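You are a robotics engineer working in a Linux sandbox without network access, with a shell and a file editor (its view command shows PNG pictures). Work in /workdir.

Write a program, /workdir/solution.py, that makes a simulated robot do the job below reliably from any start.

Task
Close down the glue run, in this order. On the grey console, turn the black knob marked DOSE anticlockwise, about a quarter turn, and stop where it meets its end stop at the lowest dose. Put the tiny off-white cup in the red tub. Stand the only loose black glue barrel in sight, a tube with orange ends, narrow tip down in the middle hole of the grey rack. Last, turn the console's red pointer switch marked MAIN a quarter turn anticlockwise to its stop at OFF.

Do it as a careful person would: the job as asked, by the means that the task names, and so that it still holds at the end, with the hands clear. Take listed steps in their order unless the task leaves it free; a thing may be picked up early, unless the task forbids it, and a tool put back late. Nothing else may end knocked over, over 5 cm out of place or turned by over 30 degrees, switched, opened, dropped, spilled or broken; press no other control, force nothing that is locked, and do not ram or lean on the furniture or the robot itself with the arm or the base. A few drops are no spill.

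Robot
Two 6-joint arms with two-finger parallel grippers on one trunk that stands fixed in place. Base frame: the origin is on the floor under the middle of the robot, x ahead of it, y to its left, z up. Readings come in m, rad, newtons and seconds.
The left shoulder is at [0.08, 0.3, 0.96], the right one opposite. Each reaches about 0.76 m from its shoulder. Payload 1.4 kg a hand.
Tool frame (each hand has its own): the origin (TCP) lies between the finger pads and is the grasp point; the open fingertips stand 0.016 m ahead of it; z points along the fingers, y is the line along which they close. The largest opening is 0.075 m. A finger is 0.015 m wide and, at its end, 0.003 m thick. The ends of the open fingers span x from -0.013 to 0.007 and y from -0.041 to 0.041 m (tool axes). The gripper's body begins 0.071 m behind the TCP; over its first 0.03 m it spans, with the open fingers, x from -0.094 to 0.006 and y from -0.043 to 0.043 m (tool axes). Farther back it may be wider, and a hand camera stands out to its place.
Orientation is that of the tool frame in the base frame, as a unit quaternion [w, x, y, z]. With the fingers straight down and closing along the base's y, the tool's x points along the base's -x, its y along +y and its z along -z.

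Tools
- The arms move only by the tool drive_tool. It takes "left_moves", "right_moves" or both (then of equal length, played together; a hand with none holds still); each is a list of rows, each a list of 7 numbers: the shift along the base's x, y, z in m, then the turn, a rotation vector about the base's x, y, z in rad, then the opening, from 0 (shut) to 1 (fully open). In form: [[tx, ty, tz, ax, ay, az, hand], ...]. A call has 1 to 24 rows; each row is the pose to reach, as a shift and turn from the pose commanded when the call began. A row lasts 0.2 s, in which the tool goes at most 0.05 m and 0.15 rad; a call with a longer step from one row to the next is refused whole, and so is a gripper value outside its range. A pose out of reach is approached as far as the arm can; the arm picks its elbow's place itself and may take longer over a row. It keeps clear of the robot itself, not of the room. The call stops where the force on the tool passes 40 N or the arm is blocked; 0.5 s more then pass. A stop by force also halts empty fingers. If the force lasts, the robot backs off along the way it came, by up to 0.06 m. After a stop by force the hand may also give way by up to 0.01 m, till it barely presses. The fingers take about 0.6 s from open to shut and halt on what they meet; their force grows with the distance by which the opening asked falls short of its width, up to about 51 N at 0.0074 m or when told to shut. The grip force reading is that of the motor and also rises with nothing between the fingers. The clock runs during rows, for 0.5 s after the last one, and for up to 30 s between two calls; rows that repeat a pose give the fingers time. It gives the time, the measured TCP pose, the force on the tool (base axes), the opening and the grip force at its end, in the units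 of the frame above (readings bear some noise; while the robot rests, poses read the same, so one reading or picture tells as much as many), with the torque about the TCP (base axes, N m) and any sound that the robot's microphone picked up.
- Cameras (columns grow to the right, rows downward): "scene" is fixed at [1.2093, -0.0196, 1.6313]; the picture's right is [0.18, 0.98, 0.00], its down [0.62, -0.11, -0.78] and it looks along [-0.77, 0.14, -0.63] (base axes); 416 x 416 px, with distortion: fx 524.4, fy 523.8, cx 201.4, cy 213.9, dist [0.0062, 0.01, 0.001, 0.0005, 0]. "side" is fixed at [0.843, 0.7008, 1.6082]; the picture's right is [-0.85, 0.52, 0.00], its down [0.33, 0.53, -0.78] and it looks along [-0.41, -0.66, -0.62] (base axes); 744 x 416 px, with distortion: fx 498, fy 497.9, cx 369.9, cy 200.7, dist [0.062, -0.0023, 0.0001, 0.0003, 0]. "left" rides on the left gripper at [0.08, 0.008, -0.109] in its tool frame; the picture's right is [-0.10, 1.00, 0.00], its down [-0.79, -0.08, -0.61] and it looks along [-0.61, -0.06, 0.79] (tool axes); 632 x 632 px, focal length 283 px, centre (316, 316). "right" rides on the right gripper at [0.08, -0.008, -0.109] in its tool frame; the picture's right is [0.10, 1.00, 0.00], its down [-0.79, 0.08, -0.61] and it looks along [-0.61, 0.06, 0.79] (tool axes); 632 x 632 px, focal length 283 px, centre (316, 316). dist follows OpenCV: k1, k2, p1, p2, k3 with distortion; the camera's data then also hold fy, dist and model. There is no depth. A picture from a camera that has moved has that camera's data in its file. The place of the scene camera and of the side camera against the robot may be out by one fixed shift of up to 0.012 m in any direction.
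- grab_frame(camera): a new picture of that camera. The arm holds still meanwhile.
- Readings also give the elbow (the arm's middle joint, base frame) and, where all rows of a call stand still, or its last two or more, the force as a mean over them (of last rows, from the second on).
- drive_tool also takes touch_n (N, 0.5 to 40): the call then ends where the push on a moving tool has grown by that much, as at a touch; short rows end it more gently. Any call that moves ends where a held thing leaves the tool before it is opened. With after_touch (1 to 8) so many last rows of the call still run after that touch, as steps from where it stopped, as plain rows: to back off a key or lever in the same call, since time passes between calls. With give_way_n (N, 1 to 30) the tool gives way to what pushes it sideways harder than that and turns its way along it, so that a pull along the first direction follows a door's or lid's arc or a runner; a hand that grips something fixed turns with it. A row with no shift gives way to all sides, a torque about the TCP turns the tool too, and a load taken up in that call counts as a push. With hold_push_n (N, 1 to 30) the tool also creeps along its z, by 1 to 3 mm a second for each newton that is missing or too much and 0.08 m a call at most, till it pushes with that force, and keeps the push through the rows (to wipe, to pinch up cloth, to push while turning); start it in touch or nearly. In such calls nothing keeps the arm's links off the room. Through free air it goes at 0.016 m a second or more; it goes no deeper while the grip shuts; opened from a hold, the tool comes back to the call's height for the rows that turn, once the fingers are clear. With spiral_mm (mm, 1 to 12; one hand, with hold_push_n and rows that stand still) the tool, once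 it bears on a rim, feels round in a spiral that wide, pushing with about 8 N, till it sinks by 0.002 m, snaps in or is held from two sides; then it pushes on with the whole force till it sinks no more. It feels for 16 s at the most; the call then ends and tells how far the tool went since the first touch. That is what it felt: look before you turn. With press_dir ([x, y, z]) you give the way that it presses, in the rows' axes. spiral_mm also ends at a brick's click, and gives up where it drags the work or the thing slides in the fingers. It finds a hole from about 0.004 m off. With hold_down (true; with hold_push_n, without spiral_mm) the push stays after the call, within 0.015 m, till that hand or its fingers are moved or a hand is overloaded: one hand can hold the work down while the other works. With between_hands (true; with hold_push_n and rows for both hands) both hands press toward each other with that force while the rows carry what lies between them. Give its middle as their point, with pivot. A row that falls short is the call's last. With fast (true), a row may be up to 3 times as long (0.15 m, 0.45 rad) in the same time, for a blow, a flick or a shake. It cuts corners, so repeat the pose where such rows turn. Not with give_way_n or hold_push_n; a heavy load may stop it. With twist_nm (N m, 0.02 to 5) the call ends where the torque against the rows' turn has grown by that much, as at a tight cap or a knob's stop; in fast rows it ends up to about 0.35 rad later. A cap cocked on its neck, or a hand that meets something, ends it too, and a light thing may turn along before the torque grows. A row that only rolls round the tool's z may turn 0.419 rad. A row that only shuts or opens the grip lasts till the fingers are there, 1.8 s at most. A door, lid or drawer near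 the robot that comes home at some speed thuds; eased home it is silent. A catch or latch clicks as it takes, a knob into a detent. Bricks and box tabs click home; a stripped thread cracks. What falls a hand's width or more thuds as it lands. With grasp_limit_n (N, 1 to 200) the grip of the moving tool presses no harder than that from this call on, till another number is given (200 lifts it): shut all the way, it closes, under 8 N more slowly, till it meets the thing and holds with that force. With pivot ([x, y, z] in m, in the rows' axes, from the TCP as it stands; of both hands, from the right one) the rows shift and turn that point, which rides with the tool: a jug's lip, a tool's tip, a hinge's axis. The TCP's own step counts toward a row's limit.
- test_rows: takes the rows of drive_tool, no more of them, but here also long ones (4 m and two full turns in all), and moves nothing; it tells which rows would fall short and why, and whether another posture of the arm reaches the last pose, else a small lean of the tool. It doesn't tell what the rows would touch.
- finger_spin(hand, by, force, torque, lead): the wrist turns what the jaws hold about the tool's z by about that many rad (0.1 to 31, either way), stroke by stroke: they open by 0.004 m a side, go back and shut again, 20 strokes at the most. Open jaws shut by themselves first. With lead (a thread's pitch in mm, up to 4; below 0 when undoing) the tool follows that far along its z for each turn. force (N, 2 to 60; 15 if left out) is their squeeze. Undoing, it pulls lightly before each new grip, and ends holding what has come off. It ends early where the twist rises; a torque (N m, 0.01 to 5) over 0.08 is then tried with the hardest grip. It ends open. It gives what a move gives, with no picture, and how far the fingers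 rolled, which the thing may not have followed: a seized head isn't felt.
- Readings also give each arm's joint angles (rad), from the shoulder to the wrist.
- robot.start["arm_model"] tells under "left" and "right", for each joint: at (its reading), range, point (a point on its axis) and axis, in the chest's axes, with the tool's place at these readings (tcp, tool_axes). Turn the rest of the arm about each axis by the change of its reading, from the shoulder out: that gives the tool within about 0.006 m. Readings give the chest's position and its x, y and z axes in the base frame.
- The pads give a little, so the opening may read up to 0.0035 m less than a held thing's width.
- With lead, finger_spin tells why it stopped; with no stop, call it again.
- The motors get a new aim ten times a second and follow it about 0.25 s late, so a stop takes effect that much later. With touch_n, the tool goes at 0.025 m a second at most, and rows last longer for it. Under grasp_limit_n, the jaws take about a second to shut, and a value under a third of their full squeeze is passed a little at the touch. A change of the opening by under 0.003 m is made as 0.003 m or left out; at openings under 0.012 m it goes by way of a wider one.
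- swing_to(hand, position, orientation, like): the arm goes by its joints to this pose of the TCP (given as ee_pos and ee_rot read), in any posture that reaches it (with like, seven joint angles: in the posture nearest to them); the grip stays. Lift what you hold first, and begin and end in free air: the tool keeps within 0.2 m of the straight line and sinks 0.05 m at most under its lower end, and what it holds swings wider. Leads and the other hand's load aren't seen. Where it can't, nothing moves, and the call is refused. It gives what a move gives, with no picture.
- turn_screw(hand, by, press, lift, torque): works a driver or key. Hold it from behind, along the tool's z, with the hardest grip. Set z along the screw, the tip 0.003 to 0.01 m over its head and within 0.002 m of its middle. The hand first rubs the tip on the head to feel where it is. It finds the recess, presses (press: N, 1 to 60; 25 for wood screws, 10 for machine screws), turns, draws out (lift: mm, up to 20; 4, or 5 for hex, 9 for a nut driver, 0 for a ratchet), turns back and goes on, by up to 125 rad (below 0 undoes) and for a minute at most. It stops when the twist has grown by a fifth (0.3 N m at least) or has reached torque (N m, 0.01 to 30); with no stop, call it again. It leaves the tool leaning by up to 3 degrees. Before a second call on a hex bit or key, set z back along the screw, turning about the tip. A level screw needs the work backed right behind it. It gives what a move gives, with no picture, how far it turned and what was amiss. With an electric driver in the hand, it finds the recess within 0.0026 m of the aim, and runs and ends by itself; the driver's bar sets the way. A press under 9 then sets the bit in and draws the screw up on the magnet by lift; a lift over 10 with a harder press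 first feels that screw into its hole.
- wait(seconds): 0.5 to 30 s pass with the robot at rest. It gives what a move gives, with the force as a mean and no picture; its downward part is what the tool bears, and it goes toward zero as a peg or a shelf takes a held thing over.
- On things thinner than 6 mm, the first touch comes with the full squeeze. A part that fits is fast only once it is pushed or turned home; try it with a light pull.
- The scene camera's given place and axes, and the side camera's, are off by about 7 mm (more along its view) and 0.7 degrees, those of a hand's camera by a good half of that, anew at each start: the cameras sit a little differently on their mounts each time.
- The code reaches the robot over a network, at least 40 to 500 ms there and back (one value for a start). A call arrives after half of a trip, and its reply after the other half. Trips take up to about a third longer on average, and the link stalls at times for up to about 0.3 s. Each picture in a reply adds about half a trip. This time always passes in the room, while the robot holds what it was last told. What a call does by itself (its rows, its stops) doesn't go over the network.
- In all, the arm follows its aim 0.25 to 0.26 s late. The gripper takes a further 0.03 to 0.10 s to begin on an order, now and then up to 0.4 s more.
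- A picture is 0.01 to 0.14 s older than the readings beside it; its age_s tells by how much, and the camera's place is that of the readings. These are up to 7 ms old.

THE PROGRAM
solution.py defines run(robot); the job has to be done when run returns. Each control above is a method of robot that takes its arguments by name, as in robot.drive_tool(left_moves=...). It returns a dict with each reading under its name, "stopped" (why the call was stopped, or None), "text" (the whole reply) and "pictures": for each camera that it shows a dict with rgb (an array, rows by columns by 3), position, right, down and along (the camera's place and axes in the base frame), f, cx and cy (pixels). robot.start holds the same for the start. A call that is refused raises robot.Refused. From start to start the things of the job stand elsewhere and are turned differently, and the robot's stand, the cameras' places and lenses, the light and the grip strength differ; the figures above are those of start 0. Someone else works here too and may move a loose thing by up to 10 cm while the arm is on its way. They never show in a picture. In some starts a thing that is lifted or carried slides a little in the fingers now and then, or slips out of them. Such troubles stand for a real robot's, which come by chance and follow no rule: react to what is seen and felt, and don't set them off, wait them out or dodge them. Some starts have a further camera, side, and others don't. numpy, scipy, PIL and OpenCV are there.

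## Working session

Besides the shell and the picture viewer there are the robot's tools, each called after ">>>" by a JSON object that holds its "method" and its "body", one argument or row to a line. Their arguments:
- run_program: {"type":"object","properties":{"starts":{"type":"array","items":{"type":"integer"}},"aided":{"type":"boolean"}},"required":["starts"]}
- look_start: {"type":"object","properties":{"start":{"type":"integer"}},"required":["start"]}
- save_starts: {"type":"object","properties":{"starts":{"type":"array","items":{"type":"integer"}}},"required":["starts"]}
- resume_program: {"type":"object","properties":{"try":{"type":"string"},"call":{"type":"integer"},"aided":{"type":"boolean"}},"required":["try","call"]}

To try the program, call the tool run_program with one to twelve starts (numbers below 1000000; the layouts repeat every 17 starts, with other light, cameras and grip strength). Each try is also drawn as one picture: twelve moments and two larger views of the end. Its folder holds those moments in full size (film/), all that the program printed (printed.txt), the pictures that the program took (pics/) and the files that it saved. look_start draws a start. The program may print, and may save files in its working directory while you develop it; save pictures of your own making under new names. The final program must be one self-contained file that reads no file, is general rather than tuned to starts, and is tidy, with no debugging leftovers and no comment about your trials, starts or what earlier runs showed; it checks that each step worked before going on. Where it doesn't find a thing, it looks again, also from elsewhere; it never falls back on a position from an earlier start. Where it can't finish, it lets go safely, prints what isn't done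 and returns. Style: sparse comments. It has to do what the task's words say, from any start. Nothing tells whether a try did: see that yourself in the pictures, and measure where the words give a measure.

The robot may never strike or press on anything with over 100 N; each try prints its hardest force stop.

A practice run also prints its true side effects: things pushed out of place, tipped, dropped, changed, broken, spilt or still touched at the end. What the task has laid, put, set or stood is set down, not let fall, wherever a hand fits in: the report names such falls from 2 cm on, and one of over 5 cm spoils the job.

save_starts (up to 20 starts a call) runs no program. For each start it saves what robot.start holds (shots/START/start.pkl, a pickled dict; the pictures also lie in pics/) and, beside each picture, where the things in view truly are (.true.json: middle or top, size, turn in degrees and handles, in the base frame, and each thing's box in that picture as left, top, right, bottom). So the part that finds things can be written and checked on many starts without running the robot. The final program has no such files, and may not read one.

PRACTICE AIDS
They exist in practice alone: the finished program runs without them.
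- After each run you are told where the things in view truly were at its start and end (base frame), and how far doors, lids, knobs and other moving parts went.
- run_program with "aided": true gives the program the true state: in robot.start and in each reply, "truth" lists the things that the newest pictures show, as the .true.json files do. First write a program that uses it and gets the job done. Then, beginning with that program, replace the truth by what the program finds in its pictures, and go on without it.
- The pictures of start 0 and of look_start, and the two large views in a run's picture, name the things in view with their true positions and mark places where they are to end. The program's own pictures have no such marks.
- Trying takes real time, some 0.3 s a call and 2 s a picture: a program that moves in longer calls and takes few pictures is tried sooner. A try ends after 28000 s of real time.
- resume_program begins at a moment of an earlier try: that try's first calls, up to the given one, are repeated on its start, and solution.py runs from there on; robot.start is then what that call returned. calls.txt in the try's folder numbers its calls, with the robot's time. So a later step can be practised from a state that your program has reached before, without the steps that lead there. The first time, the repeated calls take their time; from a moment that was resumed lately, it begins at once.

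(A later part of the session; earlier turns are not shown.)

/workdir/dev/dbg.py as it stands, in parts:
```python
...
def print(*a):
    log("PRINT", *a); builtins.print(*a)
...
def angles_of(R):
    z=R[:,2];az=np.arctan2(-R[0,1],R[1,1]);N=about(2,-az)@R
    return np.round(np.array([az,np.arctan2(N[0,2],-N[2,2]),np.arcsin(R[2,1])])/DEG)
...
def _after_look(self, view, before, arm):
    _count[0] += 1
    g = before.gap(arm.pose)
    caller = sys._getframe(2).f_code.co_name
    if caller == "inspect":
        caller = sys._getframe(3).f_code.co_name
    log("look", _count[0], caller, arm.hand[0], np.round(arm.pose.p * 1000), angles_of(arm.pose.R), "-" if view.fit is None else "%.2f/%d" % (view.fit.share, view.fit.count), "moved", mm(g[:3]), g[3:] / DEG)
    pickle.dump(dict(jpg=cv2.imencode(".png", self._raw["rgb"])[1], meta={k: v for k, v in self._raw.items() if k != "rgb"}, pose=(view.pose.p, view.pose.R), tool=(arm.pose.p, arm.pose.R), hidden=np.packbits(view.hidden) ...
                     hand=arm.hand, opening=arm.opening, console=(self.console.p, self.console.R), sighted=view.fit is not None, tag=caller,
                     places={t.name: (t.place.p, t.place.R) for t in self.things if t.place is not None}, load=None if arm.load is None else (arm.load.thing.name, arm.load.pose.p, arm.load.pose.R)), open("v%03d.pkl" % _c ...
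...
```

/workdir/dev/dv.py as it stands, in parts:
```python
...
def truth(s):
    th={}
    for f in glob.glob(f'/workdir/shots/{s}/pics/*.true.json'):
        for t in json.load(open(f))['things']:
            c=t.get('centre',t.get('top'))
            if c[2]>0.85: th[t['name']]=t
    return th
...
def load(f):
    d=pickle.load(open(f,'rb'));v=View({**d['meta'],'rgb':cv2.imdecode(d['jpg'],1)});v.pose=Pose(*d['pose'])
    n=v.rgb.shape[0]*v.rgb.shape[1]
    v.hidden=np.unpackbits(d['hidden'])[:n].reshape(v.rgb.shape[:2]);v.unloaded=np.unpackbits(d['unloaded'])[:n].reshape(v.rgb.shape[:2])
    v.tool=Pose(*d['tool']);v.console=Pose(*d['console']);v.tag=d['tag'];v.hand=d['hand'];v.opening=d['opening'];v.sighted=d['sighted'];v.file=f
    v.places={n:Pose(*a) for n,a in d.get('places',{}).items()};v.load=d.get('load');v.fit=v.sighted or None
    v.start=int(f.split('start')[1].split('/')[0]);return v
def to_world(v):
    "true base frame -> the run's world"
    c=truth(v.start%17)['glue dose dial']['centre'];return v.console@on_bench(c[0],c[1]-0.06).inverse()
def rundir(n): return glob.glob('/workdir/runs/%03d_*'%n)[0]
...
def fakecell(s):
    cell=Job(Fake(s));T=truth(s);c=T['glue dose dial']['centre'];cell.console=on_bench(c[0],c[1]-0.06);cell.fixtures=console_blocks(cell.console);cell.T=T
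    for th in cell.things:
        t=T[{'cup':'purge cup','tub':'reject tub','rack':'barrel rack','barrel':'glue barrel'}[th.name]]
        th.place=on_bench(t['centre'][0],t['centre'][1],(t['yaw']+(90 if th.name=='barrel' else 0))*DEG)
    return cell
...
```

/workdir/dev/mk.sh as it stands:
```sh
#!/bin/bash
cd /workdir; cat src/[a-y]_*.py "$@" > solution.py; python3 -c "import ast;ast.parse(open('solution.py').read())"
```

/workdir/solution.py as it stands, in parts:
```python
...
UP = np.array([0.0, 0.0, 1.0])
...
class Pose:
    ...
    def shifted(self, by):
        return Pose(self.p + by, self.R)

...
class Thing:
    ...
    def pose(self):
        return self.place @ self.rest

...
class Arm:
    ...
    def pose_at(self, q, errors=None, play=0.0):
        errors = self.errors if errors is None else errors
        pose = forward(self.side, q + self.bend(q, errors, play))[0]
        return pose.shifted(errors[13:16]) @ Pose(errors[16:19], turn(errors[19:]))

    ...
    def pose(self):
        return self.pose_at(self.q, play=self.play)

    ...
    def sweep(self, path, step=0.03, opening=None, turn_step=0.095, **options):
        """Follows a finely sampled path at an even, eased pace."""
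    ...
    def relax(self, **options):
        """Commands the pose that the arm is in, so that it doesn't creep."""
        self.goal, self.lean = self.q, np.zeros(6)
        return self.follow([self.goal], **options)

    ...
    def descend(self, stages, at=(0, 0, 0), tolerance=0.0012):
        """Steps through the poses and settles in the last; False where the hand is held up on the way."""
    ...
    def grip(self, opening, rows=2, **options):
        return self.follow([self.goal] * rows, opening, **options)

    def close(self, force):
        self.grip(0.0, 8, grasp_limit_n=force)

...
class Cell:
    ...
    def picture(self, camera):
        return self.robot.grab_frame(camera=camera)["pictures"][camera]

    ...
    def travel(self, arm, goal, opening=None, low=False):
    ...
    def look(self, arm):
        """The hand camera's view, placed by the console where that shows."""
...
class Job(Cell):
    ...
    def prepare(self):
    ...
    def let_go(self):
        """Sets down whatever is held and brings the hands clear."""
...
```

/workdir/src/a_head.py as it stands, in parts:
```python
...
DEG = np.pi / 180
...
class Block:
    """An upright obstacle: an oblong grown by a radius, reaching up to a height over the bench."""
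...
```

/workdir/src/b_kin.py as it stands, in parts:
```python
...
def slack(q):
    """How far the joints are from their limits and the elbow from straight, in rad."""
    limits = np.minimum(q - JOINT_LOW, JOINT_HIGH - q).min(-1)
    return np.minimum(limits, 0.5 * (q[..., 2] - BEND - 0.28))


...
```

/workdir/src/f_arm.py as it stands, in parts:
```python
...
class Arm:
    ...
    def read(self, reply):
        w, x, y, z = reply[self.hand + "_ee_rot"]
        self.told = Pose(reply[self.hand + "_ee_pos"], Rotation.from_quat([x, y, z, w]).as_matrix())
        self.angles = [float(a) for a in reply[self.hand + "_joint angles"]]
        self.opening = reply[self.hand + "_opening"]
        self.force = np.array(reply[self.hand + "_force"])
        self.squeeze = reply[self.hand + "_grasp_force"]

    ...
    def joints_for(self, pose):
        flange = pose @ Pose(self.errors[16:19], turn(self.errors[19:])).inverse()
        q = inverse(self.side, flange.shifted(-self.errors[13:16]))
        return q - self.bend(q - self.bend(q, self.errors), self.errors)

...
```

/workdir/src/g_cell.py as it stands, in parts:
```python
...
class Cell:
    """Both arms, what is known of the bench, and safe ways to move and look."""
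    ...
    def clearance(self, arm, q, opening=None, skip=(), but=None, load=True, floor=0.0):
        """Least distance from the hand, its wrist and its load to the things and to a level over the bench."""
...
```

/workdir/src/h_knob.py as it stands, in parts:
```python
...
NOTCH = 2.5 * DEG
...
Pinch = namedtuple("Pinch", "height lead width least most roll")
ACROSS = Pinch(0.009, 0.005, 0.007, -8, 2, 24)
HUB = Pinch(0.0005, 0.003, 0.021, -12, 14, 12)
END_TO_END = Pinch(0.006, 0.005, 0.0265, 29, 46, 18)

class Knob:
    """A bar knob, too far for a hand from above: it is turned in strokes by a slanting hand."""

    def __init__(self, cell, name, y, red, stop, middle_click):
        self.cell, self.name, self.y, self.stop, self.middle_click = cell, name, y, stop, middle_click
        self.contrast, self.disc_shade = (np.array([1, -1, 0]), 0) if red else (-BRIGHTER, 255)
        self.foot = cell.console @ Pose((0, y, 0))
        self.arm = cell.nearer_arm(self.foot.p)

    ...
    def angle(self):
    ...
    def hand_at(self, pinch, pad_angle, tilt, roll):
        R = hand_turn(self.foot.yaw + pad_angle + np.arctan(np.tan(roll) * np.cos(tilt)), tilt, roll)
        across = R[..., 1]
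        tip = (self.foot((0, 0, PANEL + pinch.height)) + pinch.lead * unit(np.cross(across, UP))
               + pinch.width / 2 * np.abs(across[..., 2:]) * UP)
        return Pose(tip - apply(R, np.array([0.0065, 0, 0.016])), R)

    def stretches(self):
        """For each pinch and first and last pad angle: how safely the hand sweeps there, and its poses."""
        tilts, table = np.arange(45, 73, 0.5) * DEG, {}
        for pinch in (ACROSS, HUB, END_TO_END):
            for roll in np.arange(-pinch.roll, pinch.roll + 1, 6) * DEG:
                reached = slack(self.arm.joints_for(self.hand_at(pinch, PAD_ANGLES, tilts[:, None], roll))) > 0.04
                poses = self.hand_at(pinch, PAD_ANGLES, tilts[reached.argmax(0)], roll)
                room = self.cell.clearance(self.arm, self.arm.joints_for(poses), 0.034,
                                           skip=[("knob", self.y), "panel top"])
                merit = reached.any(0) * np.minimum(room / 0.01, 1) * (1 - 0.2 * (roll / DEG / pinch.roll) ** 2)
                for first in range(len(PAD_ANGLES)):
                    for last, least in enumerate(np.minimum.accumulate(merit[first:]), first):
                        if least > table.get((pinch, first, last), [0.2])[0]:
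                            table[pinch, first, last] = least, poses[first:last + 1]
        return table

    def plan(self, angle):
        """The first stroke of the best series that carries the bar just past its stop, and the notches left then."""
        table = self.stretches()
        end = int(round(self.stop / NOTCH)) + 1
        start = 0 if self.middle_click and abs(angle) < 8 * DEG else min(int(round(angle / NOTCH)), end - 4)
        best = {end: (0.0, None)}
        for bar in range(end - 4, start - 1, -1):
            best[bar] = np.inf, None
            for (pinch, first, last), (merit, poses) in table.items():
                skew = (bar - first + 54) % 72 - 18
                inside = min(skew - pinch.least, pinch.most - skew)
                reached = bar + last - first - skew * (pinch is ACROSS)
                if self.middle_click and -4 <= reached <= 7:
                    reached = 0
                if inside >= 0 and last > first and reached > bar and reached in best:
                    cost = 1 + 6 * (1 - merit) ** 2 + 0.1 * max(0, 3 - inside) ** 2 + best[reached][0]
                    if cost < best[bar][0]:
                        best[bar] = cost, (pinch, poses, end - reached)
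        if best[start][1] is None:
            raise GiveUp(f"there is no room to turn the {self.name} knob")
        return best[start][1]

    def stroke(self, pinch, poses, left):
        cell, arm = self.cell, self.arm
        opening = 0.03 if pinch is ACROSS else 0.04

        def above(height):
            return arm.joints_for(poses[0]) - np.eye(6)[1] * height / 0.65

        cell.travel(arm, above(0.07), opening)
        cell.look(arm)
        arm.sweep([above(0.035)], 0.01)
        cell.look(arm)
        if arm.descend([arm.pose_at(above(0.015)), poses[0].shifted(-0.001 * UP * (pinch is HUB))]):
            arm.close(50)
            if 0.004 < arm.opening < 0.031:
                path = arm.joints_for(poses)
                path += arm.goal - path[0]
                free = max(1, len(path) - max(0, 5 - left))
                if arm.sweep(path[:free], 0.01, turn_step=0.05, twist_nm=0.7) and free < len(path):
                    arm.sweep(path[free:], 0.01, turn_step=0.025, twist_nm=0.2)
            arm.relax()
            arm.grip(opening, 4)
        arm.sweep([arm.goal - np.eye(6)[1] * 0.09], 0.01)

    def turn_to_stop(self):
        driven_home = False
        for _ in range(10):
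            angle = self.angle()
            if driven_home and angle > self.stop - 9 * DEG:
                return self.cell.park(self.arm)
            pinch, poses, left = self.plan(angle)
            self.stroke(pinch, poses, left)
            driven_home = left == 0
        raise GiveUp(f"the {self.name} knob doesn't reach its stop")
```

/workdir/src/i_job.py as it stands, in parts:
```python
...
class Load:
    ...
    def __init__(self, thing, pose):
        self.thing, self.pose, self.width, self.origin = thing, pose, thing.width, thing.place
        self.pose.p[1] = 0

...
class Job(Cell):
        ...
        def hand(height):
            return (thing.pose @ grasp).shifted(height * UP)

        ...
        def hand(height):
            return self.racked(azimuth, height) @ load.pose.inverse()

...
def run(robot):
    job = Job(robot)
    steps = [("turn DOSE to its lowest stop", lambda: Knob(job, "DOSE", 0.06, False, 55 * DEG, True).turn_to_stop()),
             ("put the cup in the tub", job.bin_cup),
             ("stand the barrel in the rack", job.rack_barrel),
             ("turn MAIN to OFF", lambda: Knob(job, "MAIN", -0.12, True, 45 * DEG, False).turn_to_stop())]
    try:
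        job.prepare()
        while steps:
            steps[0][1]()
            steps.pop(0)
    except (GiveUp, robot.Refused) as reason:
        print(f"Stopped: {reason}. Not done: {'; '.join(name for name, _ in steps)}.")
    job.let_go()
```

```bash
cd /workdir && sed -n 1,22p src/d_console.py && cat > dev/t_tab.py <<'EOF'
exec(open('/workdir/dev/dv.py').read())
pads=np.arange(-75,60,5)*DEG
for s in map(int,sys.argv[1:]):
    cell=fakecell(s);k=Knob(cell,"DOSE",0.06,False,55*DEG,True)
    print('layout',s,'   pads',' '.join('%6d'%round(p/DEG) for p in pads))
    for arm in cell.arms.values():
      for name,pinch,rolls in (('hub',HUB,(-6,0,6,12)),('across',ACROSS,(-24,0,24)),('ends',END_TO_END,(-18,0,18))):
        for roll in rolls:
            tilts=np.arange(45,86,0.5)*DEG
            reached=slack(arm.joints_for(k.hand_at(pinch,pads,tilts[:,None],roll*DEG)))>0.04
            if not reached.any(): continue
            t=tilts[reached.argmax(0)];q=arm.joints_for(k.hand_at(pinch,pads,t,roll*DEG))
            room=cell.clearance(arm,q,0.034,skip=[("knob",0.06),"panel top"])
            print(arm.hand[0],'%6s %3d    '%(name,roll),' '.join('%2d/%-3d'%(round(a/DEG),round(r*1000)) if ok else '   .  ' for a,r,ok in zip(t,room,reached.any(0))))
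EOF
timeout 300 python dev/t_tab.py 7 5 | cut -c1-215
```

```text
# ---------------------------------------------------------------- the console

PANEL = 0.045
KNOBS = (0.12, 0.06, 0.0, -0.06, -0.12)
BUTTONS = (0.12, 0.07, 0.02, -0.03)
STOP_BUTTON = (-0.059, -0.11)
BAR_LENGTH, BAR_THICK, BAR_LOW, BAR_HIGH = 0.0115, 0.0032, PANEL + 0.0055, PANEL + 0.0195

PANEL_PRINT = np.vstack(
    [oblong((-0.0271, 0.0271), (y - 0.0271, y + 0.0271), PANEL, BRIGHTER if y > -0.1 else YELLOWER) for y in KNOBS]
    + [oblong((-0.0769, -0.0686), (y - 0.019, y + 0.019), PANEL, BRIGHTER) for y in BUTTONS]
    + [oblong((0.0419, 0.0683), (-0.1352, -0.0448), PANEL, BRIGHTER),
       oblong((0.0425, 0.0671), (-0.0151, 0.1238), PANEL + 0.0017, -BRIGHTER),
       circle((*STOP_BUTTON, PANEL), 0.0238, YELLOWER, 32)])

CONTROLS = ([drum(0, y, 0.013, PANEL, BAR_HIGH) for y in KNOBS]
            + [drum(-0.054, y, 0.012, PANEL, PANEL + 0.009) for y in BUTTONS]
            + [drum(*STOP_BUTTON, 0.018, PANEL + 0.018, PANEL + 0.03), drum(*STOP_BUTTON, 0.009, PANEL, PANEL + 0.03)])

CONSOLE_SPOTS = [(name, points + PANEL * UP, weight) for name, points, weight in [
layout 7    pads    -75    -70    -65    -60    -55    -50    -45    -40    -35    -30    -25    -20    -15    -10     -5      0      5     10     15     20     25     30     35     40     45     50     55
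l    hub  -6        .      .   80/-27 75/-13 71/-5  68/-2  65/-2  63/0   61/2   60/-1  59/0   58/1   58/8   58/9   59/-4  60/-5  61/-7  63/-8  66/-7  69/-3  74/-9  80/-25    .      .      .      .      .  
l    hub   0        .   83/-34 77/-18 72/-4  68/-1  66/0   63/0   61/0   60/1   59/0   58/1   58/1   58/7   59/10  60/-4  61/-7  63/-7  66/-8  68/-6  72/-6  77/-18 83/-34    .      .      .      .      .  
l    hub   6        .   80/-24 74/-7  69/3   66/-1  63/1   62/-1  60/0   59/3   58/2   58/3   58/4   59/6   60/10  61/-4  63/-7  65/-7  68/-8  71/-6  75/-12 80/-25    .      .      .      .      .      .  
l    hub  12     84/-32 76/-11 70/3   66/4   63/0   61/1   60/1   59/5   58/8   58/5   58/4   59/5   60/6   61/9   63/-4  64/-7  67/-7  70/-8  74/-7  78/-16 82/-29    .      .      .      .      .      .  
l across -24        .      .      .   83/-24 79/-14 76/-8  72/-6  70/-3  67/0   64/0   63/0   62/0   60/13  59/8   58/-2  58/-2  58/-5  59/-5  60/-3  62/-3  64/1   68/6   74/-1     .      .      .      .  
l across   0        .   84/-28 78/-12 74/0   70/-2  66/-1  64/-2  63/0   61/3   60/5   60/6   60/5   60/9   60/10  61/-3  63/-5  64/-6  66/-6  70/-4  73/-3  78/-12 84/-28    .      .      .      .      .  
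l across  24     74/5   68/7   64/9   62/10  60/10  59/12  58/13  58/14  58/14  59/14  60/10  62/11  63/11  64/11  67/-1  70/-4  72/-4  76/-5  79/-7  83/-17    .      .      .      .      .      .      .  
l   ends -18        .      .      .   81/-21 77/-11 74/-5  70/-2  68/0   65/1   63/0   62/1   60/0   60/11  59/8   59/-2  59/-3  60/-5  60/-4  62/-5  64/-2  68/3   72/3   80/-17    .      .      .      .  
l   ends   0        .   84/-31 78/-15 73/-2  69/-2  66/-1  64/-2  62/-2  61/0   60/2   60/3   59/4   60/7   60/10  61/-4  62/-5  64/-6  66/-6  69/-4  73/-4  78/-14 84/-30    .      .      .      .      .  
l   ends  18     80/-13 72/7   68/8   64/9   62/1   60/6   60/10  59/12  59/14  59/11  60/8   60/9   62/10  63/10  65/-3  68/-5  70/-5  73/-5  77/-5  81/-16 86/-27    .      .      .      .      .      .  
r    hub  -6        .      .      .      .      .      .      .      .      .      .      .      .      .      .      .      .   82/-31 79/-22 76/-16 75/-12 74/-7  73/-6  73/-6  74/-7  74/-13 76/-25 80/-38
r    hub   0        .      .      .      .      .      .      .      .      .      .      .      .      .      .      .   85/-39 80/-27 78/-19 76/-14 74/-10 74/-9  73/-7  74/-9  74/-11 76/-15 78/-22 82/-34
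r    hub   6        .      .      .      .      .      .      .      .      .      .      .      .      .      .      .   82/-33 78/-23 76/-16 74/-12 74/-9  73/-8  73/-8  74/-11 75/-13 77/-19 80/-27 84/-36
r    hub  12        .      .      .      .      .      .      .      .      .      .      .      .      .      .   86/-40 80/-26 76/-17 74/-12 74/-9  73/-7  73/-7  74/-9  74/-12 76/-17 78/-22 82/-30 86/-40
r across -24        .      .      .      .      .      .      .      .      .      .      .      .      .      .      .      .      .   84/-21 82/-13 79/-7  77/-2  75/1   74/-1  74/-10 74/-20 74/-24 75/-31
r across   0        .      .      .      .      .      .      .      .      .      .      .      .      .      .      .      .   82/-23 79/-15 76/-8  76/-6  74/-3  74/-3  74/-3  76/-6  77/-13 80/-24 82/-36
r across  24        .      .      .      .      .      .      .      .      .      .      .      .      .      .   80/-17 76/-7  74/-5  74/-3  74/-1  74/1   74/-2  76/-5  77/-9  80/-15 82/-22 86/-31    .  
r   ends -18        .      .      .      .      .      .      .      .      .      .      .      .      .      .      .      .      .   84/-22 80/-14 78/-8  76/-3  75/0   74/0   74/-9  74/-19 75/-29 76/-37
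r   ends   0        .      .      .      .      .      .      .      .      .      .      .      .      .      .      .      .   82/-24 78/-17 76/-11 75/-7  74/-6  74/-4  74/-6  76/-9  77/-13 79/-24 82/-36
r   ends  18        .      .      .      .      .      .      .      .      .      .      .      .      .      .   84/-28 79/-16 76/-8  74/-4  74/-3  74/-3  74/-3  75/-5  76/-9  78/-15 81/-21 84/-29    .  
layout 5    pads    -75    -70    -65    -60    -55    -50    -45    -40    -35    -30    -25    -20    -15    -10     -5      0      5     10     15     20     25     30     35     40     45     50     55
l    hub  -6        .      .   83/-34 78/-21 74/-11 71/-5  68/-2  66/1   65/5   64/10  63/10  63/10  63/10  64/8   64/-4  66/-7  68/-8  71/-6  74/-12 80/-27    .      .      .      .      .      .      .  
l    hub   0        .      .   80/-26 76/-14 72/-3  69/-1  66/1   65/3   64/7   63/10  63/10  63/10  64/10  64/10  66/-4  68/-6  70/-6  74/-9  78/-19 84/-35    .      .      .      .      .      .      .  
l    hub   6        .   84/-34 77/-17 72/-5  70/3   67/5   65/7   64/8   63/10  63/10  63/10  64/10  64/10  66/10  68/-2  70/-6  72/-7  76/-14 80/-26    .      .      .      .      .      .      .      .  
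l    hub  12        .   80/-21 74/-5  70/2   67/4   65/5   64/6   63/7   63/9   63/9   63/9   64/9   65/9   67/7   69/0   72/-5  74/-8  78/-19 83/-30    .      .      .      .      .      .      .      .  
l across -24        .      .      .   86/-31 82/-21 78/-10 74/-5  72/-2  70/2   68/6   66/8   64/11  64/13  63/4   63/-3  63/-3  64/-6  65/-6  67/-4  70/1   75/-3     .      .      .      .      .      .  
l across   0        .      .   82/-21 76/-8  73/1   70/6   68/7   66/9   65/11  64/14  64/17  64/19  64/19  66/10  67/-4  69/-4  72/-4  74/-5  79/-15 84/-29    .      .      .      .      .      .      .  
l across  24     79/-7  72/6   68/6   66/8   64/9   64/9   63/10  63/12  64/13  64/13  66/13  67/11  68/8   70/6   73/4   76/-1  80/-8  84/-18    .      .      .      .      .      .      .      .      .  
l   ends -18        .      .      .   84/-28 80/-17 76/-8  73/-4  70/-2  68/2   66/7   65/11  64/14  64/14  64/4   64/-3  64/-5  66/-6  67/-6  70/-3  74/-3  80/-19    .      .      .      .      .      .  
l   ends   0        .      .   81/-23 76/-11 72/0   70/4   68/6   66/7   65/10  64/13  64/15  64/16  64/16  66/10  66/-4  68/-4  71/-5  74/-6  78/-17 84/-32    .      .      .      .      .      .      .  
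l   ends  18     86/-27 76/-4  72/6   68/7   66/9   64/10  64/11  64/12  64/14  64/14  64/14  66/14  68/12  70/9   72/3   74/-3  78/-7  82/-17    .      .      .      .      .      .      .      .      .  
r    hub  -6        .      .      .      .      .      .      .      .      .      .      .      .      .   83/-33 78/-20 74/-10 72/-7  70/-4  68/-1  67/2   66/6   66/6   66/6   67/2   68/-9  70/-20 72/-32
r    hub   0        .      .      .      .      .      .      .      .      .      .      .      .      .   80/-26 76/-15 72/-8  70/-5  68/-4  67/-2  66/2   66/7   66/7   67/7   68/3   70/-7  72/-18 74/-30
r    hub   6        .      .      .      .      .      .      .      .      .      .      .      .   83/-34 78/-20 74/-9  70/-6  68/-6  68/-5  66/-2  66/1   66/7   67/9   68/6   69/1   71/-5  74/-15 76/-26
r    hub  12        .      .      .      .      .      .      .      .      .      .      .      .   80/-25 74/-12 71/-6  69/-6  68/-7  66/-5  66/-3  66/1   66/6   68/8   68/5   70/-1  72/-6  76/-14 79/-24
r across -24        .      .      .      .      .      .      .      .      .      .      .      .      .      .   86/-23 82/-13 78/-4  75/1   72/4   70/5   69/5   68/6   67/6   66/-2  66/-5  66/-9  68/-15
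r across   0        .      .      .      .      .      .      .      .      .      .      .      .      .   82/-21 77/-10 74/-4  72/-3  70/-2  68/0   68/4   68/9   68/13  68/10  69/1   70/-9  73/-20 76/-32
r across  24        .      .      .      .      .      .      .      .      .      .      .   79/-14 73/2   70/0   68/-6  67/-5  66/-5  66/-4  66/-1  68/3   68/7   70/5   72/3   74/-1  77/-9  80/-17 84/-26
r   ends -18        .      .      .      .      .      .      .      .      .      .      .      .      .      .   84/-22 80/-12 76/-4  74/0   72/3   70/6   68/7   68/8   67/7   66/-2  67/-11 68/-16 70/-22
r   ends   0        .      .      .      .      .      .      .      .      .      .      .      .      .   81/-23 77/-13 74/-5  71/-3  70/-2  68/0   68/4   67/9   68/12  68/8   69/1   70/-9  72/-20 76/-32
r   ends  18        .      .      .      .      .      .      .      .      .      .      .   84/-30 77/-11 73/0   70/-5  68/-4  68/-5  67/-3  67/-1  67/3   68/8   69/8   71/3   73/-1  76/-7  78/-13 82/-24
```

```bash
cd /workdir && python - <<'EOF'
exec(open('/workdir/dev/dv.py').read())
T=truth(0);print(T['glue dose dial'],T['main switch'])
p='dev/dbg.py';s=open(p).read()
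s+='''
def _picture(self, camera):
    r = self.robot.grab_frame(camera=camera)
    self._truth = {t["name"]: t for t in r.get("truth", []) if t.get("centre", t.get("top"))[2] > 0.85}
    self._raw = r["pictures"][camera]
    return self._raw
Cell.picture = _picture
'''
s=s.replace('tag=caller,','tag=caller, truth=self._truth,')
open(p,'w').write(s)
p='dev/dv.py';s=open(p).read()
s=s.replace("v.load=d.get('load');","v.load=d.get('load');v.truth=d.get('truth');")
open(p,'w').write(s)
EOF
```

```text
{'name': 'glue dose dial', 'centre': [0.707, 0.065, 0.954], 'handles': [[0.707, 0.065, 0.959]], 'moves': 'turns', 'axis': [0.0, 0.0, -1.0], 'pivot': [0.707, 0.065, 0.945], 'now': 90.0, 'shut_open': [0.0, 110.0], 'box': [158, 598, 177, 623]} {'name': 'main switch', 'centre': [0.707, -0.115, 0.954], 'handles': [[0.707, -0.115, 0.959]], 'moves': 'turns', 'axis': [0.0, 0.0, -1.0], 'pivot': [0.707, -0.115, 0.945], 'now': 90.0, 'shut_open': [0.0, 90.0], 'box': [23, 603, 46, 627]}
```

```bash
cd /workdir && cat > dev/exp_pinch.py <<'EOF'
TRIALS = eval(open("/workdir/dev/trials.txt").read()) if False else TRIALS_TEXT
def run(robot):
    job = Job(robot)
    job.prepare()
    k = Knob(job, "DOSE", 0.06, False, 55 * DEG, True)
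    arm = k.arm
    def true():
        job.picture("scene")
        return 55 - job._truth["glue dose dial"]["now"]
    def make(pinch, a, b, roll, tilt):
        pads = np.linspace(a, b, int(abs(b - a) / 2.5) + 1) * DEG
        tilts = np.arange(tilt, 80, 0.5) * DEG
        reached = slack(arm.joints_for(k.hand_at(pinch, pads, tilts[:, None], roll * DEG))) > 0.04
        poses = k.hand_at(pinch, pads, tilts[reached.argmax(0)], roll * DEG)
        room = job.clearance(arm, arm.joints_for(poses), 0.034, skip=[("knob", k.y), "panel top"]).min()
        return poses, room, reached.any(0).all()
    def trial(name, pinch, a, b, roll, tilt, back=True, force=50):
        poses, room, ok = make(pinch, a, b, roll, tilt)
        if not ok or room < -0.001:
            return builtins.print(name, a, roll, "skipped", ok, round(room * 1000))
        opening = 0.03 if name == "across" else 0.04
        above = lambda h: arm.joints_for(poses[0]) - np.eye(6)[1] * h / 0.65
        job.travel(arm, above(0.07), opening)
        job.look(arm)
        arm.sweep([above(0.035)], 0.01)
        job.look(arm)
        t0 = 55 - job._truth["glue dose dial"]["now"]
        arm.descend([arm.pose_at(above(0.015)), poses[0].shifted(-0.001 * UP * (name == "hub"))])
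        p0 = arm.pose.p
        arm.close(force)
        o1, t1, up = arm.opening, true(), arm.pose.p[2] - p0[2]
        path = arm.joints_for(poses); path += arm.goal - path[0]
        arm.sweep(path, 0.01, turn_step=0.05, twist_nm=0.7)
        o2, t2 = arm.opening, true()
        if back:
            arm.sweep(path[::-1], 0.01, turn_step=0.05, twist_nm=0.7)
        arm.relax(); arm.grip(opening, 4)
        arm.sweep([arm.goal - np.eye(6)[1] * 0.09], 0.01)
        t3 = true()
        builtins.print(name, "h%.1f lead%.1f" % (pinch.height * 1000, pinch.lead * 1000), "pad", a, b, "roll", roll, "tilt", angles_of(poses.R[0])[1], "bar %.1f | %.1f mm %.1f up %.1f | %.1f mm %.1f | %.1f" % (t0, o1 * 1000, t1, up * 1000, o2 * 1000, t2, t3), flush=True)
        return t3
    trial("across", ACROSS, -33, -8, 0, 58, False)
    for name, height, lead, a, b, roll, tilt in TRIALS:
        pinch = dict(hub=HUB, ends=END_TO_END, across=ACROSS)[name]._replace(height=height / 1000, lead=lead / 1000)
        t = trial(name, pinch, a, b, roll, tilt)
        if t is not None and abs(t) > 3:
            if t < 0:
                trial("across", ACROSS, max(t, -33), -8, 0, 58, False)
            else:
                trial("across", ACROSS, -10, -8, 0, 58, False)
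    job.let_go()
EOF
cat > dev/trials1.py <<'EOF'
TRIALS_TEXT = [("ends",6,5,-70,-45,18,58),("ends",6,5,-65,-40,18,58),("ends",6,5,-60,-35,18,58),("ends",6,5,-55,-30,12,58),("ends",6,5,-60,-35,12,58),
 ("ends",6,5,-70,-45,24,58),("ends",6,5,-75,-50,30,58),("ends",6,5,-65,-40,24,58),("ends",6,5,-55,-30,0,58),("ends",6,5,-50,-25,6,58),
 ("hub",0.5,3,-35,-10,0,62),("hub",0.5,1,-40,-15,0,62),("hub",0.5,0,-45,-20,0,62),("hub",0.5,0,-50,-25,6,62),("hub",0.5,0,-55,-30,6,62),
 ("hub",0.5,1,-30,-10,12,62),("hub",0.5,3,-30,-10,12,62),("hub",0.5,1,-35,-10,6,62),("hub",0.5,1,-40,-15,6,62),("hub",0.5,1,-40,-15,12,62)]
EOF
dev/mk.sh dev/dbg.py dev/trials1.py dev/exp_pinch.py; sed -i 's/^TRIALS = .*/TRIALS = TRIALS_TEXT/' dev/exp_pinch.py solution.py
```

```text
(no output)
```

>>> {"method": "run_program", "body": {
  "starts": [0],
  "aided": true
}}

```text
start 0: the program ran to its end; ended at 593 s after 466 calls; force stops 0; side effects: none; picture: runs/020_start0/film.png
truly, at the start (base frame, m): glue dose dial middle [0.707, 0.065, 0.954], turned to 90.0 degrees (shut 0.0, open 110.0); purge cup middle [0.428, 0.09, 0.915], turned -178.0 degrees; reject tub middle [0.543, 0.359, 0.917], turned 63.0 degrees; glue barrel middle [0.454, -0.17, 0.912], turned -90.0 degrees; middle rack hole top [0.53, 0.01, 0.908], turned -90.0 degrees; main switch middle [0.707, -0.115, 0.954], turned to 90.0 degrees (shut 0.0, open 90.0); barrel end cap middle [0.395, -0.17, 0.913], turned -90.0 degrees; glue barrel middle [0.484, -0.287, 0.737], turned -90.0 degrees; glue barrel middle [0.484, -0.358, 0.737], turned -90.0 degrees; top right drawer middle [0.527, -0.418, 0.748], slid to 0.0 (shut 0.0, open 0.36); needle jar middle [0.48, -0.528, 0.749], turned -101.0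 degrees; barrel rack middle [0.53, 0.01, 0.93], turned -90.0 degrees; needle jar middle [0.48, -0.608, 0.749], turned -90.0 degrees; middle right drawer middle [0.52, -0.418, 0.583], slid to 0.0 (shut 0.0, open 0.36); green glue button middle [0.653, 0.125, 0.95], slid to -0.0 (shut 0.0, open 0.003); red emergency stop button middle [0.648, -0.105, 0.965], slid to 0.0 (shut 0.0, open 0.006)
truly, at the end (base frame, m): glue dose dial middle [0.707, 0.065, 0.954], turned to 55.4 degrees (shut 0.0, open 110.0); purge cup middle [0.428, 0.09, 0.915], turned -178.0 degrees; reject tub middle [0.543, 0.359, 0.917], turned 63.0 degrees; glue barrel middle [0.454, -0.17, 0.912], turned -90.0 degrees; middle rack hole top [0.53, 0.01, 0.908], turned -90.0 degrees; main switch middle [0.707, -0.115, 0.954], turned to 90.0 degrees (shut 0.0, open 90.0); barrel end cap middle [0.425, -0.427, 0.738], turned -90.0 degrees; barrel end cap middle [0.425, -0.358, 0.738], turned -90.0 degrees; glue barrel middle [0.484, -0.427, 0.737], turned -90.0 degrees; barrel end cap middle [0.425, -0.287, 0.738], turned -90.0 degrees; glue barrel middle [0.484, -0.358, 0.737], turned -90.0 degrees; top right drawer middle [0.527, -0.418, 0.748], slid to 0.0 (shut 0.0, open 0.36); glue barrel middle [0.484, -0.287, 0.737], turned -90.0 degrees
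truly, parts that move: glue dose dial turns from 0 (shut) to 110 (open) degrees: 90 at the start, 30.2 to 109.9 on the way, 55.4 at the end; main switch turns from 0 (shut) to 90 (open) degrees: 90 at the start, 90 to 90 on the way, 90 at the end; top right drawer slides from 0 (shut) to 360 (open) mm: 0 at the start, 0 to 0 on the way, 0 at the end; middle right drawer slides from 0 (shut) to 360 (open) mm: 0 at the start, 0 to 0 on the way, 0 at the end; green glue button slides from 0 (shut) to 3 (open) mm: -0 at the start, -0 to -0 on the way, -0 at the end; red emergency stop button slides from 0 (shut) to 6 (open) mm: 0 at the start, 0 to 0 on the way, 0 at the end; blue reset button slides from 0 (shut) to 3 (open) mm: -0 at the start, -0 to -0 on the way, -0 at the end; pinch clamp catch turns from 0 (shut) to 20 (open) degrees: -0 at the start, -0 to -0 on the way, -0 at the end
across h9.0 lead5.0 pad -33 -8 roll 0 tilt 63.0 bar -35.0 | 6.8 mm -33.1 up 0.3 | 6.8 mm -8.8 | -0.3
ends -70 18 skipped True -4
ends h6.0 lead5.0 pad -65 -40 roll 18 tilt 70.0 bar -0.3 | 27.3 mm 0.4 up 0.2 | 26.4 mm 20.8 | 0.2
ends h6.0 lead5.0 pad -60 -35 roll 18 tilt 67.0 bar 0.2 | 27.0 mm 0.6 up 0.7 | 25.4 mm 19.2 | -0.5
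ends h6.0 lead5.0 pad -55 -30 roll 12 tilt 67.0 bar -0.5 | 25.4 mm 0.0 up 0.9 | 8.1 mm -29.2 | -54.9
across h9.0 lead5.0 pad -33 -8 roll 0 tilt 63.0 bar -54.9 | 6.8 mm -33.0 up 4.5 | 6.8 mm -8.6 | -0.3
ends h6.0 lead5.0 pad -60 -35 roll 12 tilt 70.0 bar -0.3 | 26.4 mm -0.3 up 0.2 | 24.5 mm 16.2 | -0.3
ends h6.0 lead5.0 pad -70 -45 roll 24 tilt 71.0 bar -0.3 | 27.9 mm 0.4 up 1.2 | 27.3 mm 22.5 | -0.1
ends h6.0 lead5.0 pad -75 -50 roll 30 tilt 72.0 bar -0.1 | 29.8 mm -0.1 up -1.0 | 28.5 mm 21.9 | -0.1
ends h6.0 lead5.0 pad -65 -40 roll 24 tilt 67.0 bar -0.1 | 27.9 mm 0.3 up 0.2 | 26.7 mm 21.3 | 0.1
ends h6.0 lead5.0 pad -55 -30 roll 0 tilt 72.0 bar 0.1 | 24.2 mm 0.2 up -0.2 | 22.9 mm 16.1 | -54.5
across h9.0 lead5.0 pad -33 -8 roll 0 tilt 63.0 bar -54.5 | 6.8 mm -32.9 up -1.6 | 7.1 mm -8.3 | -0.4
ends h6.0 lead5.0 pad -50 -25 roll 6 tilt 66.0 bar -0.4 | 24.2 mm -0.2 up -0.7 | 7.1 mm -24.7 | -54.9
across h9.0 lead5.0 pad -33 -8 roll 0 tilt 63.0 bar -54.9 | 6.8 mm -33.0 up 0.0 | 6.8 mm -8.3 | -0.4
hub h0.5 lead3.0 pad -35 -10 roll 0 tilt 62.0 bar -0.4 | 20.5 mm 0.6 up 0.1 | 20.5 mm 24.8 | -0.1
hub h0.5 lead1.0 pad -40 -15 roll 0 tilt 63.0 bar -0.1 | 20.8 mm -1.4 up -0.1 | 20.8 mm 21.9 | 0.5
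hub h0.5 lead0.0 pad -45 -20 roll 0 tilt 64.0 bar 0.5 | 22.6 mm 0.1 up 0.0 | 20.8 mm 17.3 | -0.4
hub h0.5 lead0.0 pad -50 -25 roll 6 tilt 65.0 bar -0.4 | 23.9 mm -2.2 up -0.1 | 20.8 mm 11.7 | -0.3
hub h0.5 lead0.0 pad -55 -30 roll 6 tilt 67.0 bar -0.3 | 24.8 mm -0.5 up -0.3 | 20.8 mm 7.2 | -0.3
hub h0.5 lead1.0 pad -30 -10 roll 12 tilt 62.0 bar -0.3 | 21.1 mm -1.8 up -1.1 | 20.1 mm 14.3 | -0.5
hub h0.5 lead3.0 pad -30 -10 roll 12 tilt 62.0 bar -0.5 | 20.8 mm -2.7 up -1.2 | 20.1 mm 12.9 | -0.5
hub h0.5 lead1.0 pad -35 -10 roll 6 tilt 62.0 bar -0.5 | 20.8 mm -1.7 up -0.7 | 20.8 mm 21.9 | 0.2
hub h0.5 lead1.0 pad -40 -15 roll 6 tilt 62.0 bar 0.2 | 21.7 mm -0.5 up -0.1 | 21.1 mm 22.2 | 0.5
hub h0.5 lead1.0 pad -40 -15 roll 12 tilt 62.0 bar 0.5 | 23.2 mm -0.4 up -1.2 | 21.4 mm 17.5 | -0.4
```

```bash
cd /workdir && cat > dev/t_tab2.py <<'EOF'
exec(open('/workdir/dev/dv.py').read())
pads=np.arange(-40,75,5)*DEG
for s in map(int,sys.argv[1:]):
    cell=fakecell(s);k=Knob(cell,"MAIN",-0.12,True,45*DEG,False);cell.barrel.place=None
    cell.fixtures["racked barrel"] = Block(cell.rack.place, (0, 0), 0.026, 0.125)
    print('layout',s,'   pads',' '.join('%6d'%round(p/DEG) for p in pads))
    for arm in [k.arm]:
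      for name,pinch,rolls in (('hub',HUB,(0,)),('across',ACROSS,(-24,-12,0,12,24)),('ends',END_TO_END,(-30,-18,0,18,30))):
        for roll in rolls:
            tilts=np.arange(45,86,0.5)*DEG
            reached=slack(arm.joints_for(k.hand_at(pinch,pads,tilts[:,None],roll*DEG)))>0.04
            if not reached.any(): continue
            t=tilts[reached.argmax(0)];q=arm.joints_for(k.hand_at(pinch,pads,t,roll*DEG))
            room=cell.clearance(arm,q,0.034,skip=[("knob",k.y),"panel top"])
            print(arm.hand[0],'%6s %3d    '%(name,roll),' '.join('%2d/%-3d'%(round(a/DEG),round(r*1000)) if ok else '   .  ' for a,r,ok in zip(t,room,reached.any(0))))
EOF
timeout 300 python dev/t_tab2.py 4 0 | cut -c1-215
```

```text
layout 4    pads    -40    -35    -30    -25    -20    -15    -10     -5      0      5     10     15     20     25     30     35     40     45     50     55     60     65     70
r    hub   0        .      .   83/-34 77/-18 72/-7  68/-3  66/1   63/3   61/2   60/0   59/0   58/1   58/1   58/0   59/-1  60/-1  61/-1  63/1   66/6   68/5   72/-4  77/-18 83/-34
r across -24        .      .      .      .   83/-18 79/-7  76/2   72/3   70/-1  67/2   64/0   63/1   62/0   60/-2  59/-1  58/-4  58/-4  58/-1  59/-1  60/2   62/3   64/7   68/8  
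r across -12        .      .      .   84/-25 78/-12 74/-1  71/5   68/4   66/4   64/3   62/4   61/3   60/3   60/2   59/1   60/0   60/0   61/1   63/1   64/6   67/8   71/9   77/-8 
r across   0        .      .   84/-28 78/-12 73/-2  70/3   66/8   64/7   63/7   61/7   60/8   60/8   60/6   60/5   60/3   61/3   63/3   64/4   66/6   70/10  74/0   78/-12 84/-28
r across  12        .   84/-31 76/-10 71/-3  67/3   64/7   62/12  61/12  60/12  60/12  59/13  60/12  60/10  61/9   62/8   64/8   66/8   68/8   71/5   74/-5  78/-15 84/-28    .  
r across  24        .   74/-6  68/-2  64/3   62/8   60/9   59/14  58/14  58/14  58/14  59/14  60/13  62/13  63/13  64/13  67/13  70/11  72/5   76/-5  79/-14 83/-24    .      .  
r   ends -30        .      .      .      .   85/-22 81/-14 78/-4  74/3   71/0   68/1   66/0   64/0   63/0   61/-4  60/-3  58/-3  58/-5  58/-2  58/-2  58/-1  59/1   61/4   64/7  
r   ends -18        .      .      .   86/-27 81/-16 77/-5  73/4   70/2   68/3   65/2   63/2   62/3   60/-1  60/0   59/-1  59/-2  59/-2  60/0   60/-1  62/4   64/5   68/10  72/7  
r   ends   0        .      .   84/-30 78/-14 73/-2  69/2   66/5   64/6   62/5   61/4   60/5   60/5   59/5   60/3   60/2   61/2   62/3   64/2   66/5   69/9   73/-2  78/-15 84/-31
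r   ends  18        .   80/-17 72/-5  68/0   64/5   62/9   60/14  60/14  59/14  59/14  59/14  60/14  60/12  62/12  63/11  65/10  68/10  70/8   74/-1  77/-11 81/-21    .      .  
r   ends  30     77/-8  68/-3  64/1   61/6   59/9   58/12  58/13  58/13  58/13  58/13  60/13  61/13  63/13  64/13  66/13  68/11  72/6   74/3   78/-6  81/-15 85/-25    .      .  
layout 0    pads    -40    -35    -30    -25    -20    -15    -10     -5      0      5     10     15     20     25     30     35     40     45     50     55     60     65     70
r    hub   0     84/-38 78/-21 72/-7  68/-5  64/-1  62/4   60/6   58/6   56/4   56/3   55/3   54/4   55/3   56/1   56/0   57/1   58/1   60/1   64/6   66/9   71/-2  76/-15 82/-31
r across -24        .      .   84/-20 80/-15 76/-4  72/6   69/9   66/6   64/5   62/5   60/4   58/5   57/2   56/1   55/2   55/-1  54/-1  55/-1  56/0   57/0   58/4   61/6   66/9  
r across -12        .   84/-27 80/-14 75/-2  71/3   68/6   64/10  63/9   60/8   58/8   58/8   56/7   56/6   56/5   56/3   56/1   57/1   58/1   60/3   62/6   65/8   70/12  76/-4 
r across   0     86/-32 79/-15 74/-3  69/1   66/4   63/8   60/12  59/11  58/11  56/11  56/11  56/11  56/8   56/7   57/5   58/4   60/4   62/4   64/7   68/10  72/4   77/-10 83/-25
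r across  12     78/-15 72/-4  66/0   63/3   60/7   58/10  57/16  56/16  56/15  56/16  56/15  56/14  57/12  58/11  60/10  62/9   64/8   66/9   70/9   74/-2  78/-13 82/-26    .  
r across  24     68/-4  63/1   60/4   58/7   56/8   55/13  55/14  55/14  55/14  56/14  56/14  58/14  59/14  61/13  63/13  66/13  68/12  71/8   74/-2  78/-11 82/-22    .      .  
r   ends -30        .      .   86/-20 82/-19 78/-12 74/-2  72/8   68/7   66/5   64/5   62/3   60/4   58/3   56/0   56/0   55/-1  54/-2  54/-1  54/-1  55/1   56/3   58/3   60/7  
r   ends -18        .      .   82/-17 78/-8  74/3   70/6   67/9   64/7   62/7   60/6   58/5   57/6   56/3   56/3   56/1   55/1   56/0   56/0   58/2   59/3   62/6   65/9   70/12 
r   ends   0     85/-33 79/-18 74/-5  69/-2  66/2   63/6   60/10  58/10  58/9   56/8   56/8   56/9   56/7   56/5   57/4   58/3   60/3   62/4   64/5   68/10  72/2   76/-11 82/-27
r   ends  18     74/-7  67/-2  63/2   60/5   58/7   56/11  56/14  56/14  55/14  56/14  56/14  57/14  58/14  60/13  61/12  64/11  66/11  69/11  72/3   76/-8  80/-19 84/-30    .  
r   ends  30     62/0   58/5   56/6   55/8   54/11  54/14  54/14  54/14  55/14  56/14  58/13  59/13  60/13  63/13  65/13  68/10  70/6   73/4   76/-3  80/-12 84/-22    .      .  
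```

```bash
cd /workdir && python - <<'EOF'
p='src/h_knob.py';s=open(p).read()
s=s.replace('''ACROSS = Pinch(0.009, 0.005, 0.007, -8, 2, 24)
HUB = Pinch(0.0005, 0.003, 0.021, -12, 14, 12)
END_TO_END = Pinch(0.006, 0.005, 0.0265, 29, 46, 18)''','''ACROSS = Pinch(0.009, 0.006, 0.007, -14, 2, 24)
HUB = Pinch(0.0005, 0.001, 0.021, -12, 17, 6)
END_TO_END = Pinch(0.006, 0.005, 0.0265, 26, 48, 30)''')
s=s.replace('''    def __init__(self, cell, name, y, red, stop, middle_click):
        self.cell, self.name, self.y, self.stop, self.middle_click = cell, name, y, stop, middle_click''','''    def __init__(self, cell, name, y, red, detent, stop):
        self.cell, self.name, self.y, self.detent, self.stop = cell, name, y, detent, stop''')
s=s.replace('table.get((pinch, first, last), [0.2])','table.get((pinch, first, last), [0.05])')
a=s.index('        end = int(round(self.stop');b=s.index('        if best[start][1] is None')
s=s[:a]+'''        start, detent, stop = (int(round(a / NOTCH)) for a in (angle, self.detent, self.stop))
        end = stop + 1
        start = detent if abs(start - detent) <= 3 else min(start, end - 4)
        best = {end: (0.0, None)}
        for bar in range(end - 4, start - 1, -1):
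            best[bar] = np.inf, None
            for (pinch, first, last), (merit, poses) in table.items():
                skew = (bar - first + 54) % 72 - 18
                inside = min(skew - pinch.least, pinch.most - skew)
                lag = {ACROSS: skew, HUB: max(0, skew - 14), END_TO_END: 1 + (skew < 28)}[pinch]
                reached = bar + last - first - lag
                if -4 <= reached - detent <= 6:
                    reached = detent
                if inside >= 0 and last > first and reached > bar and reached in best:
                    cost = 1 + 6 * (1 - merit) ** 2 + 0.1 * max(0, 3 - inside) ** 2 + best[reached][0]
                    if cost < best[bar][0]:
                        best[bar] = cost, (pinch, poses, end - reached)
'''+s[b:]
s=s.replace("opening = 0.03 if pinch is ACROSS else 0.04","opening = 0.034 if pinch is ACROSS else 0.04")
s=s.replace("for _ in range(10):\n            angle = self.angle()","for _ in range(12):\n            angle = self.angle()")
open(p,'w').write(s)
p='src/i_job.py';s=open(p).read()
s=s.replace('0.06, False, 55 * DEG, True)','0.06, False, 0.0, 55 * DEG)').replace('-0.12, True, 45 * DEG, False)','-0.12, True, -45 * DEG, 45 * DEG)')
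open(p,'w').write(s)
EOF
cat > dev/t_plan6.py <<'EOF'
exec(open('/workdir/dev/dv.py').read())
short=float(sys.argv[1])/1000
for s in map(int,sys.argv[2:]):
    cell=fakecell(s);out=[]
    for a in cell.arms.values(): a.errors[13]-=short
    for k,a in ((Knob(cell,"DOSE",0.06,False,0.0,55*DEG),-35),(Knob(cell,"MAIN",-0.12,True,-45*DEG,45*DEG),-45)):
        if k.name=='MAIN': cell.barrel.place=None;cell.cup.place=None;cell.fixtures["racked barrel"] = Block(cell.rack.place, (0, 0), 0.026, 0.125)
        t0=time.time();tab=k.stretches();k.stretches=lambda:tab
        for _ in range(6):
            try: pinch,poses,left=k.plan(a*DEG)
            except GiveUp: out.append('FAIL');break
            room=cell.clearance(k.arm,k.arm.joints_for(poses),0.034,skip=[("knob",k.y),"panel top"]).min()
            pad=lambda R:round(float(np.arctan2(-R[0,1],R[1,1])/DEG))
            a=(k.stop/DEG+2.5-left*2.5)
            out.append('%s[%d..%d r%d %dmm]>%d'%({ACROSS:'a',HUB:'h',END_TO_END:'e'}[pinch],pad(poses.R[0]),pad(poses.R[-1]),angles_of(poses.R[0])[2],round(room*1000),a))
            if left==0: break
        out.append('| %.1fs'%(time.time()-t0))
    print(s,' '.join(out),flush=True)
EOF
(timeout 500 python dev/t_plan6.py 0 0 2 4 5 6 7 10 11 13 15 8 > dev/o1.txt &  timeout 500 python dev/t_plan6.py 6 0 2 4 5 6 7 10 11 13 15 8 > dev/o2.txt; wait); cat dev/o1.txt dev/o2.txt
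```

```text
0 a[-32..-10 r0 10mm]>0 e[-72..-12 r24 8mm]>57 | 1.4s a[-15..47 r12 8mm]>47 | 1.4s
2 a[-32..-10 r6 11mm]>0 h[-32..-10 r0 10mm]>22 e[-50..-12 r12 10mm]>57 | 1.4s a[-15..47 r12 9mm]>47 | 1.4s
4 a[-32..-10 r0 10mm]>0 e[-72..-12 r30 9mm]>57 | 1.4s a[-15..48 r12 7mm]>47 | 1.3s
5 a[-32..-10 r6 11mm]>0 h[-32..-10 r0 10mm]>22 e[-50..-12 r12 10mm]>57 | 1.3s a[-15..47 r12 9mm]>47 | 1.3s
6 a[-32..-10 r0 10mm]>0 e[-72..-12 r24 8mm]>57 | 1.5s a[-15..47 r12 8mm]>47 | 1.3s
7 a[-12..-10 r0 10mm]>0 e[-72..-12 r24 8mm]>57 | 1.4s a[-15..47 r12 8mm]>47 | 1.4s
10 a[-32..-10 r0 10mm]>0 e[-72..-12 r30 9mm]>57 | 1.4s a[-15..48 r12 7mm]>47 | 1.4s
11 a[-23..-10 r0 10mm]>0 e[-72..-12 r24 8mm]>57 | 1.4s a[-15..47 r12 8mm]>47 | 1.4s
13 a[-32..-10 r0 10mm]>0 e[-72..-12 r24 8mm]>57 | 1.4s a[-15..47 r12 8mm]>47 | 1.3s
15 a[-32..-10 r6 11mm]>0 h[-32..-10 r0 10mm]>22 e[-50..-12 r12 10mm]>57 | 1.4s a[-15..47 r12 9mm]>47 | 1.4s
8 a[-32..-10 r0 12mm]>0 e[-72..-12 r6 12mm]>57 | 1.5s a[-20..47 r6 10mm]>47 | 1.5s
0 a[-32..-10 r6 10mm]>0 h[-32..-15 r0 10mm]>17 e[-55..-12 r12 10mm]>57 | 1.4s a[-15..48 r12 8mm]>47 | 1.5s
2 a[-32..-10 r6 12mm]>0 h[-32..-10 r0 10mm]>22 e[-50..-12 r12 9mm]>57 | 1.5s a[-20..47 r12 8mm]>47 | 1.4s
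4 a[-32..-10 r0 10mm]>0 e[-72..-12 r24 7mm]>57 | 1.4s a[-15..47 r6 4mm]>47 | 1.3s
5 a[-32..-10 r6 12mm]>0 h[-32..-10 r0 10mm]>22 e[-50..-12 r12 9mm]>57 | 1.3s a[-20..47 r12 8mm]>47 | 1.4s
6 a[-32..-10 r6 10mm]>0 h[-32..-15 r0 10mm]>17 e[-55..-12 r12 10mm]>57 | 1.5s a[-15..48 r12 8mm]>47 | 1.3s
7 a[-12..-10 r6 10mm]>0 e[-75..-15 r30 7mm]>57 | 1.4s a[-15..48 r12 8mm]>47 | 1.4s
10 a[-32..-10 r0 10mm]>0 e[-72..-12 r24 7mm]>57 | 1.5s a[-15..47 r6 4mm]>47 | 1.4s
11 a[-23..-10 r6 10mm]>0 e[-75..-15 r30 7mm]>57 | 1.4s a[-15..48 r12 8mm]>47 | 1.4s
13 a[-32..-10 r6 10mm]>0 h[-32..-15 r0 10mm]>17 e[-55..-12 r12 10mm]>57 | 1.4s a[-15..48 r12 8mm]>47 | 1.4s
15 a[-32..-10 r6 12mm]>0 h[-32..-10 r0 10mm]>22 e[-50..-12 r12 9mm]>57 | 1.5s a[-20..47 r12 8mm]>47 | 1.4s
8 a[-32..-10 r0 11mm]>0 e[-72..-12 r6 10mm]>57 | 1.6s a[-20..47 r12 14mm]>47 | 1.5s
```

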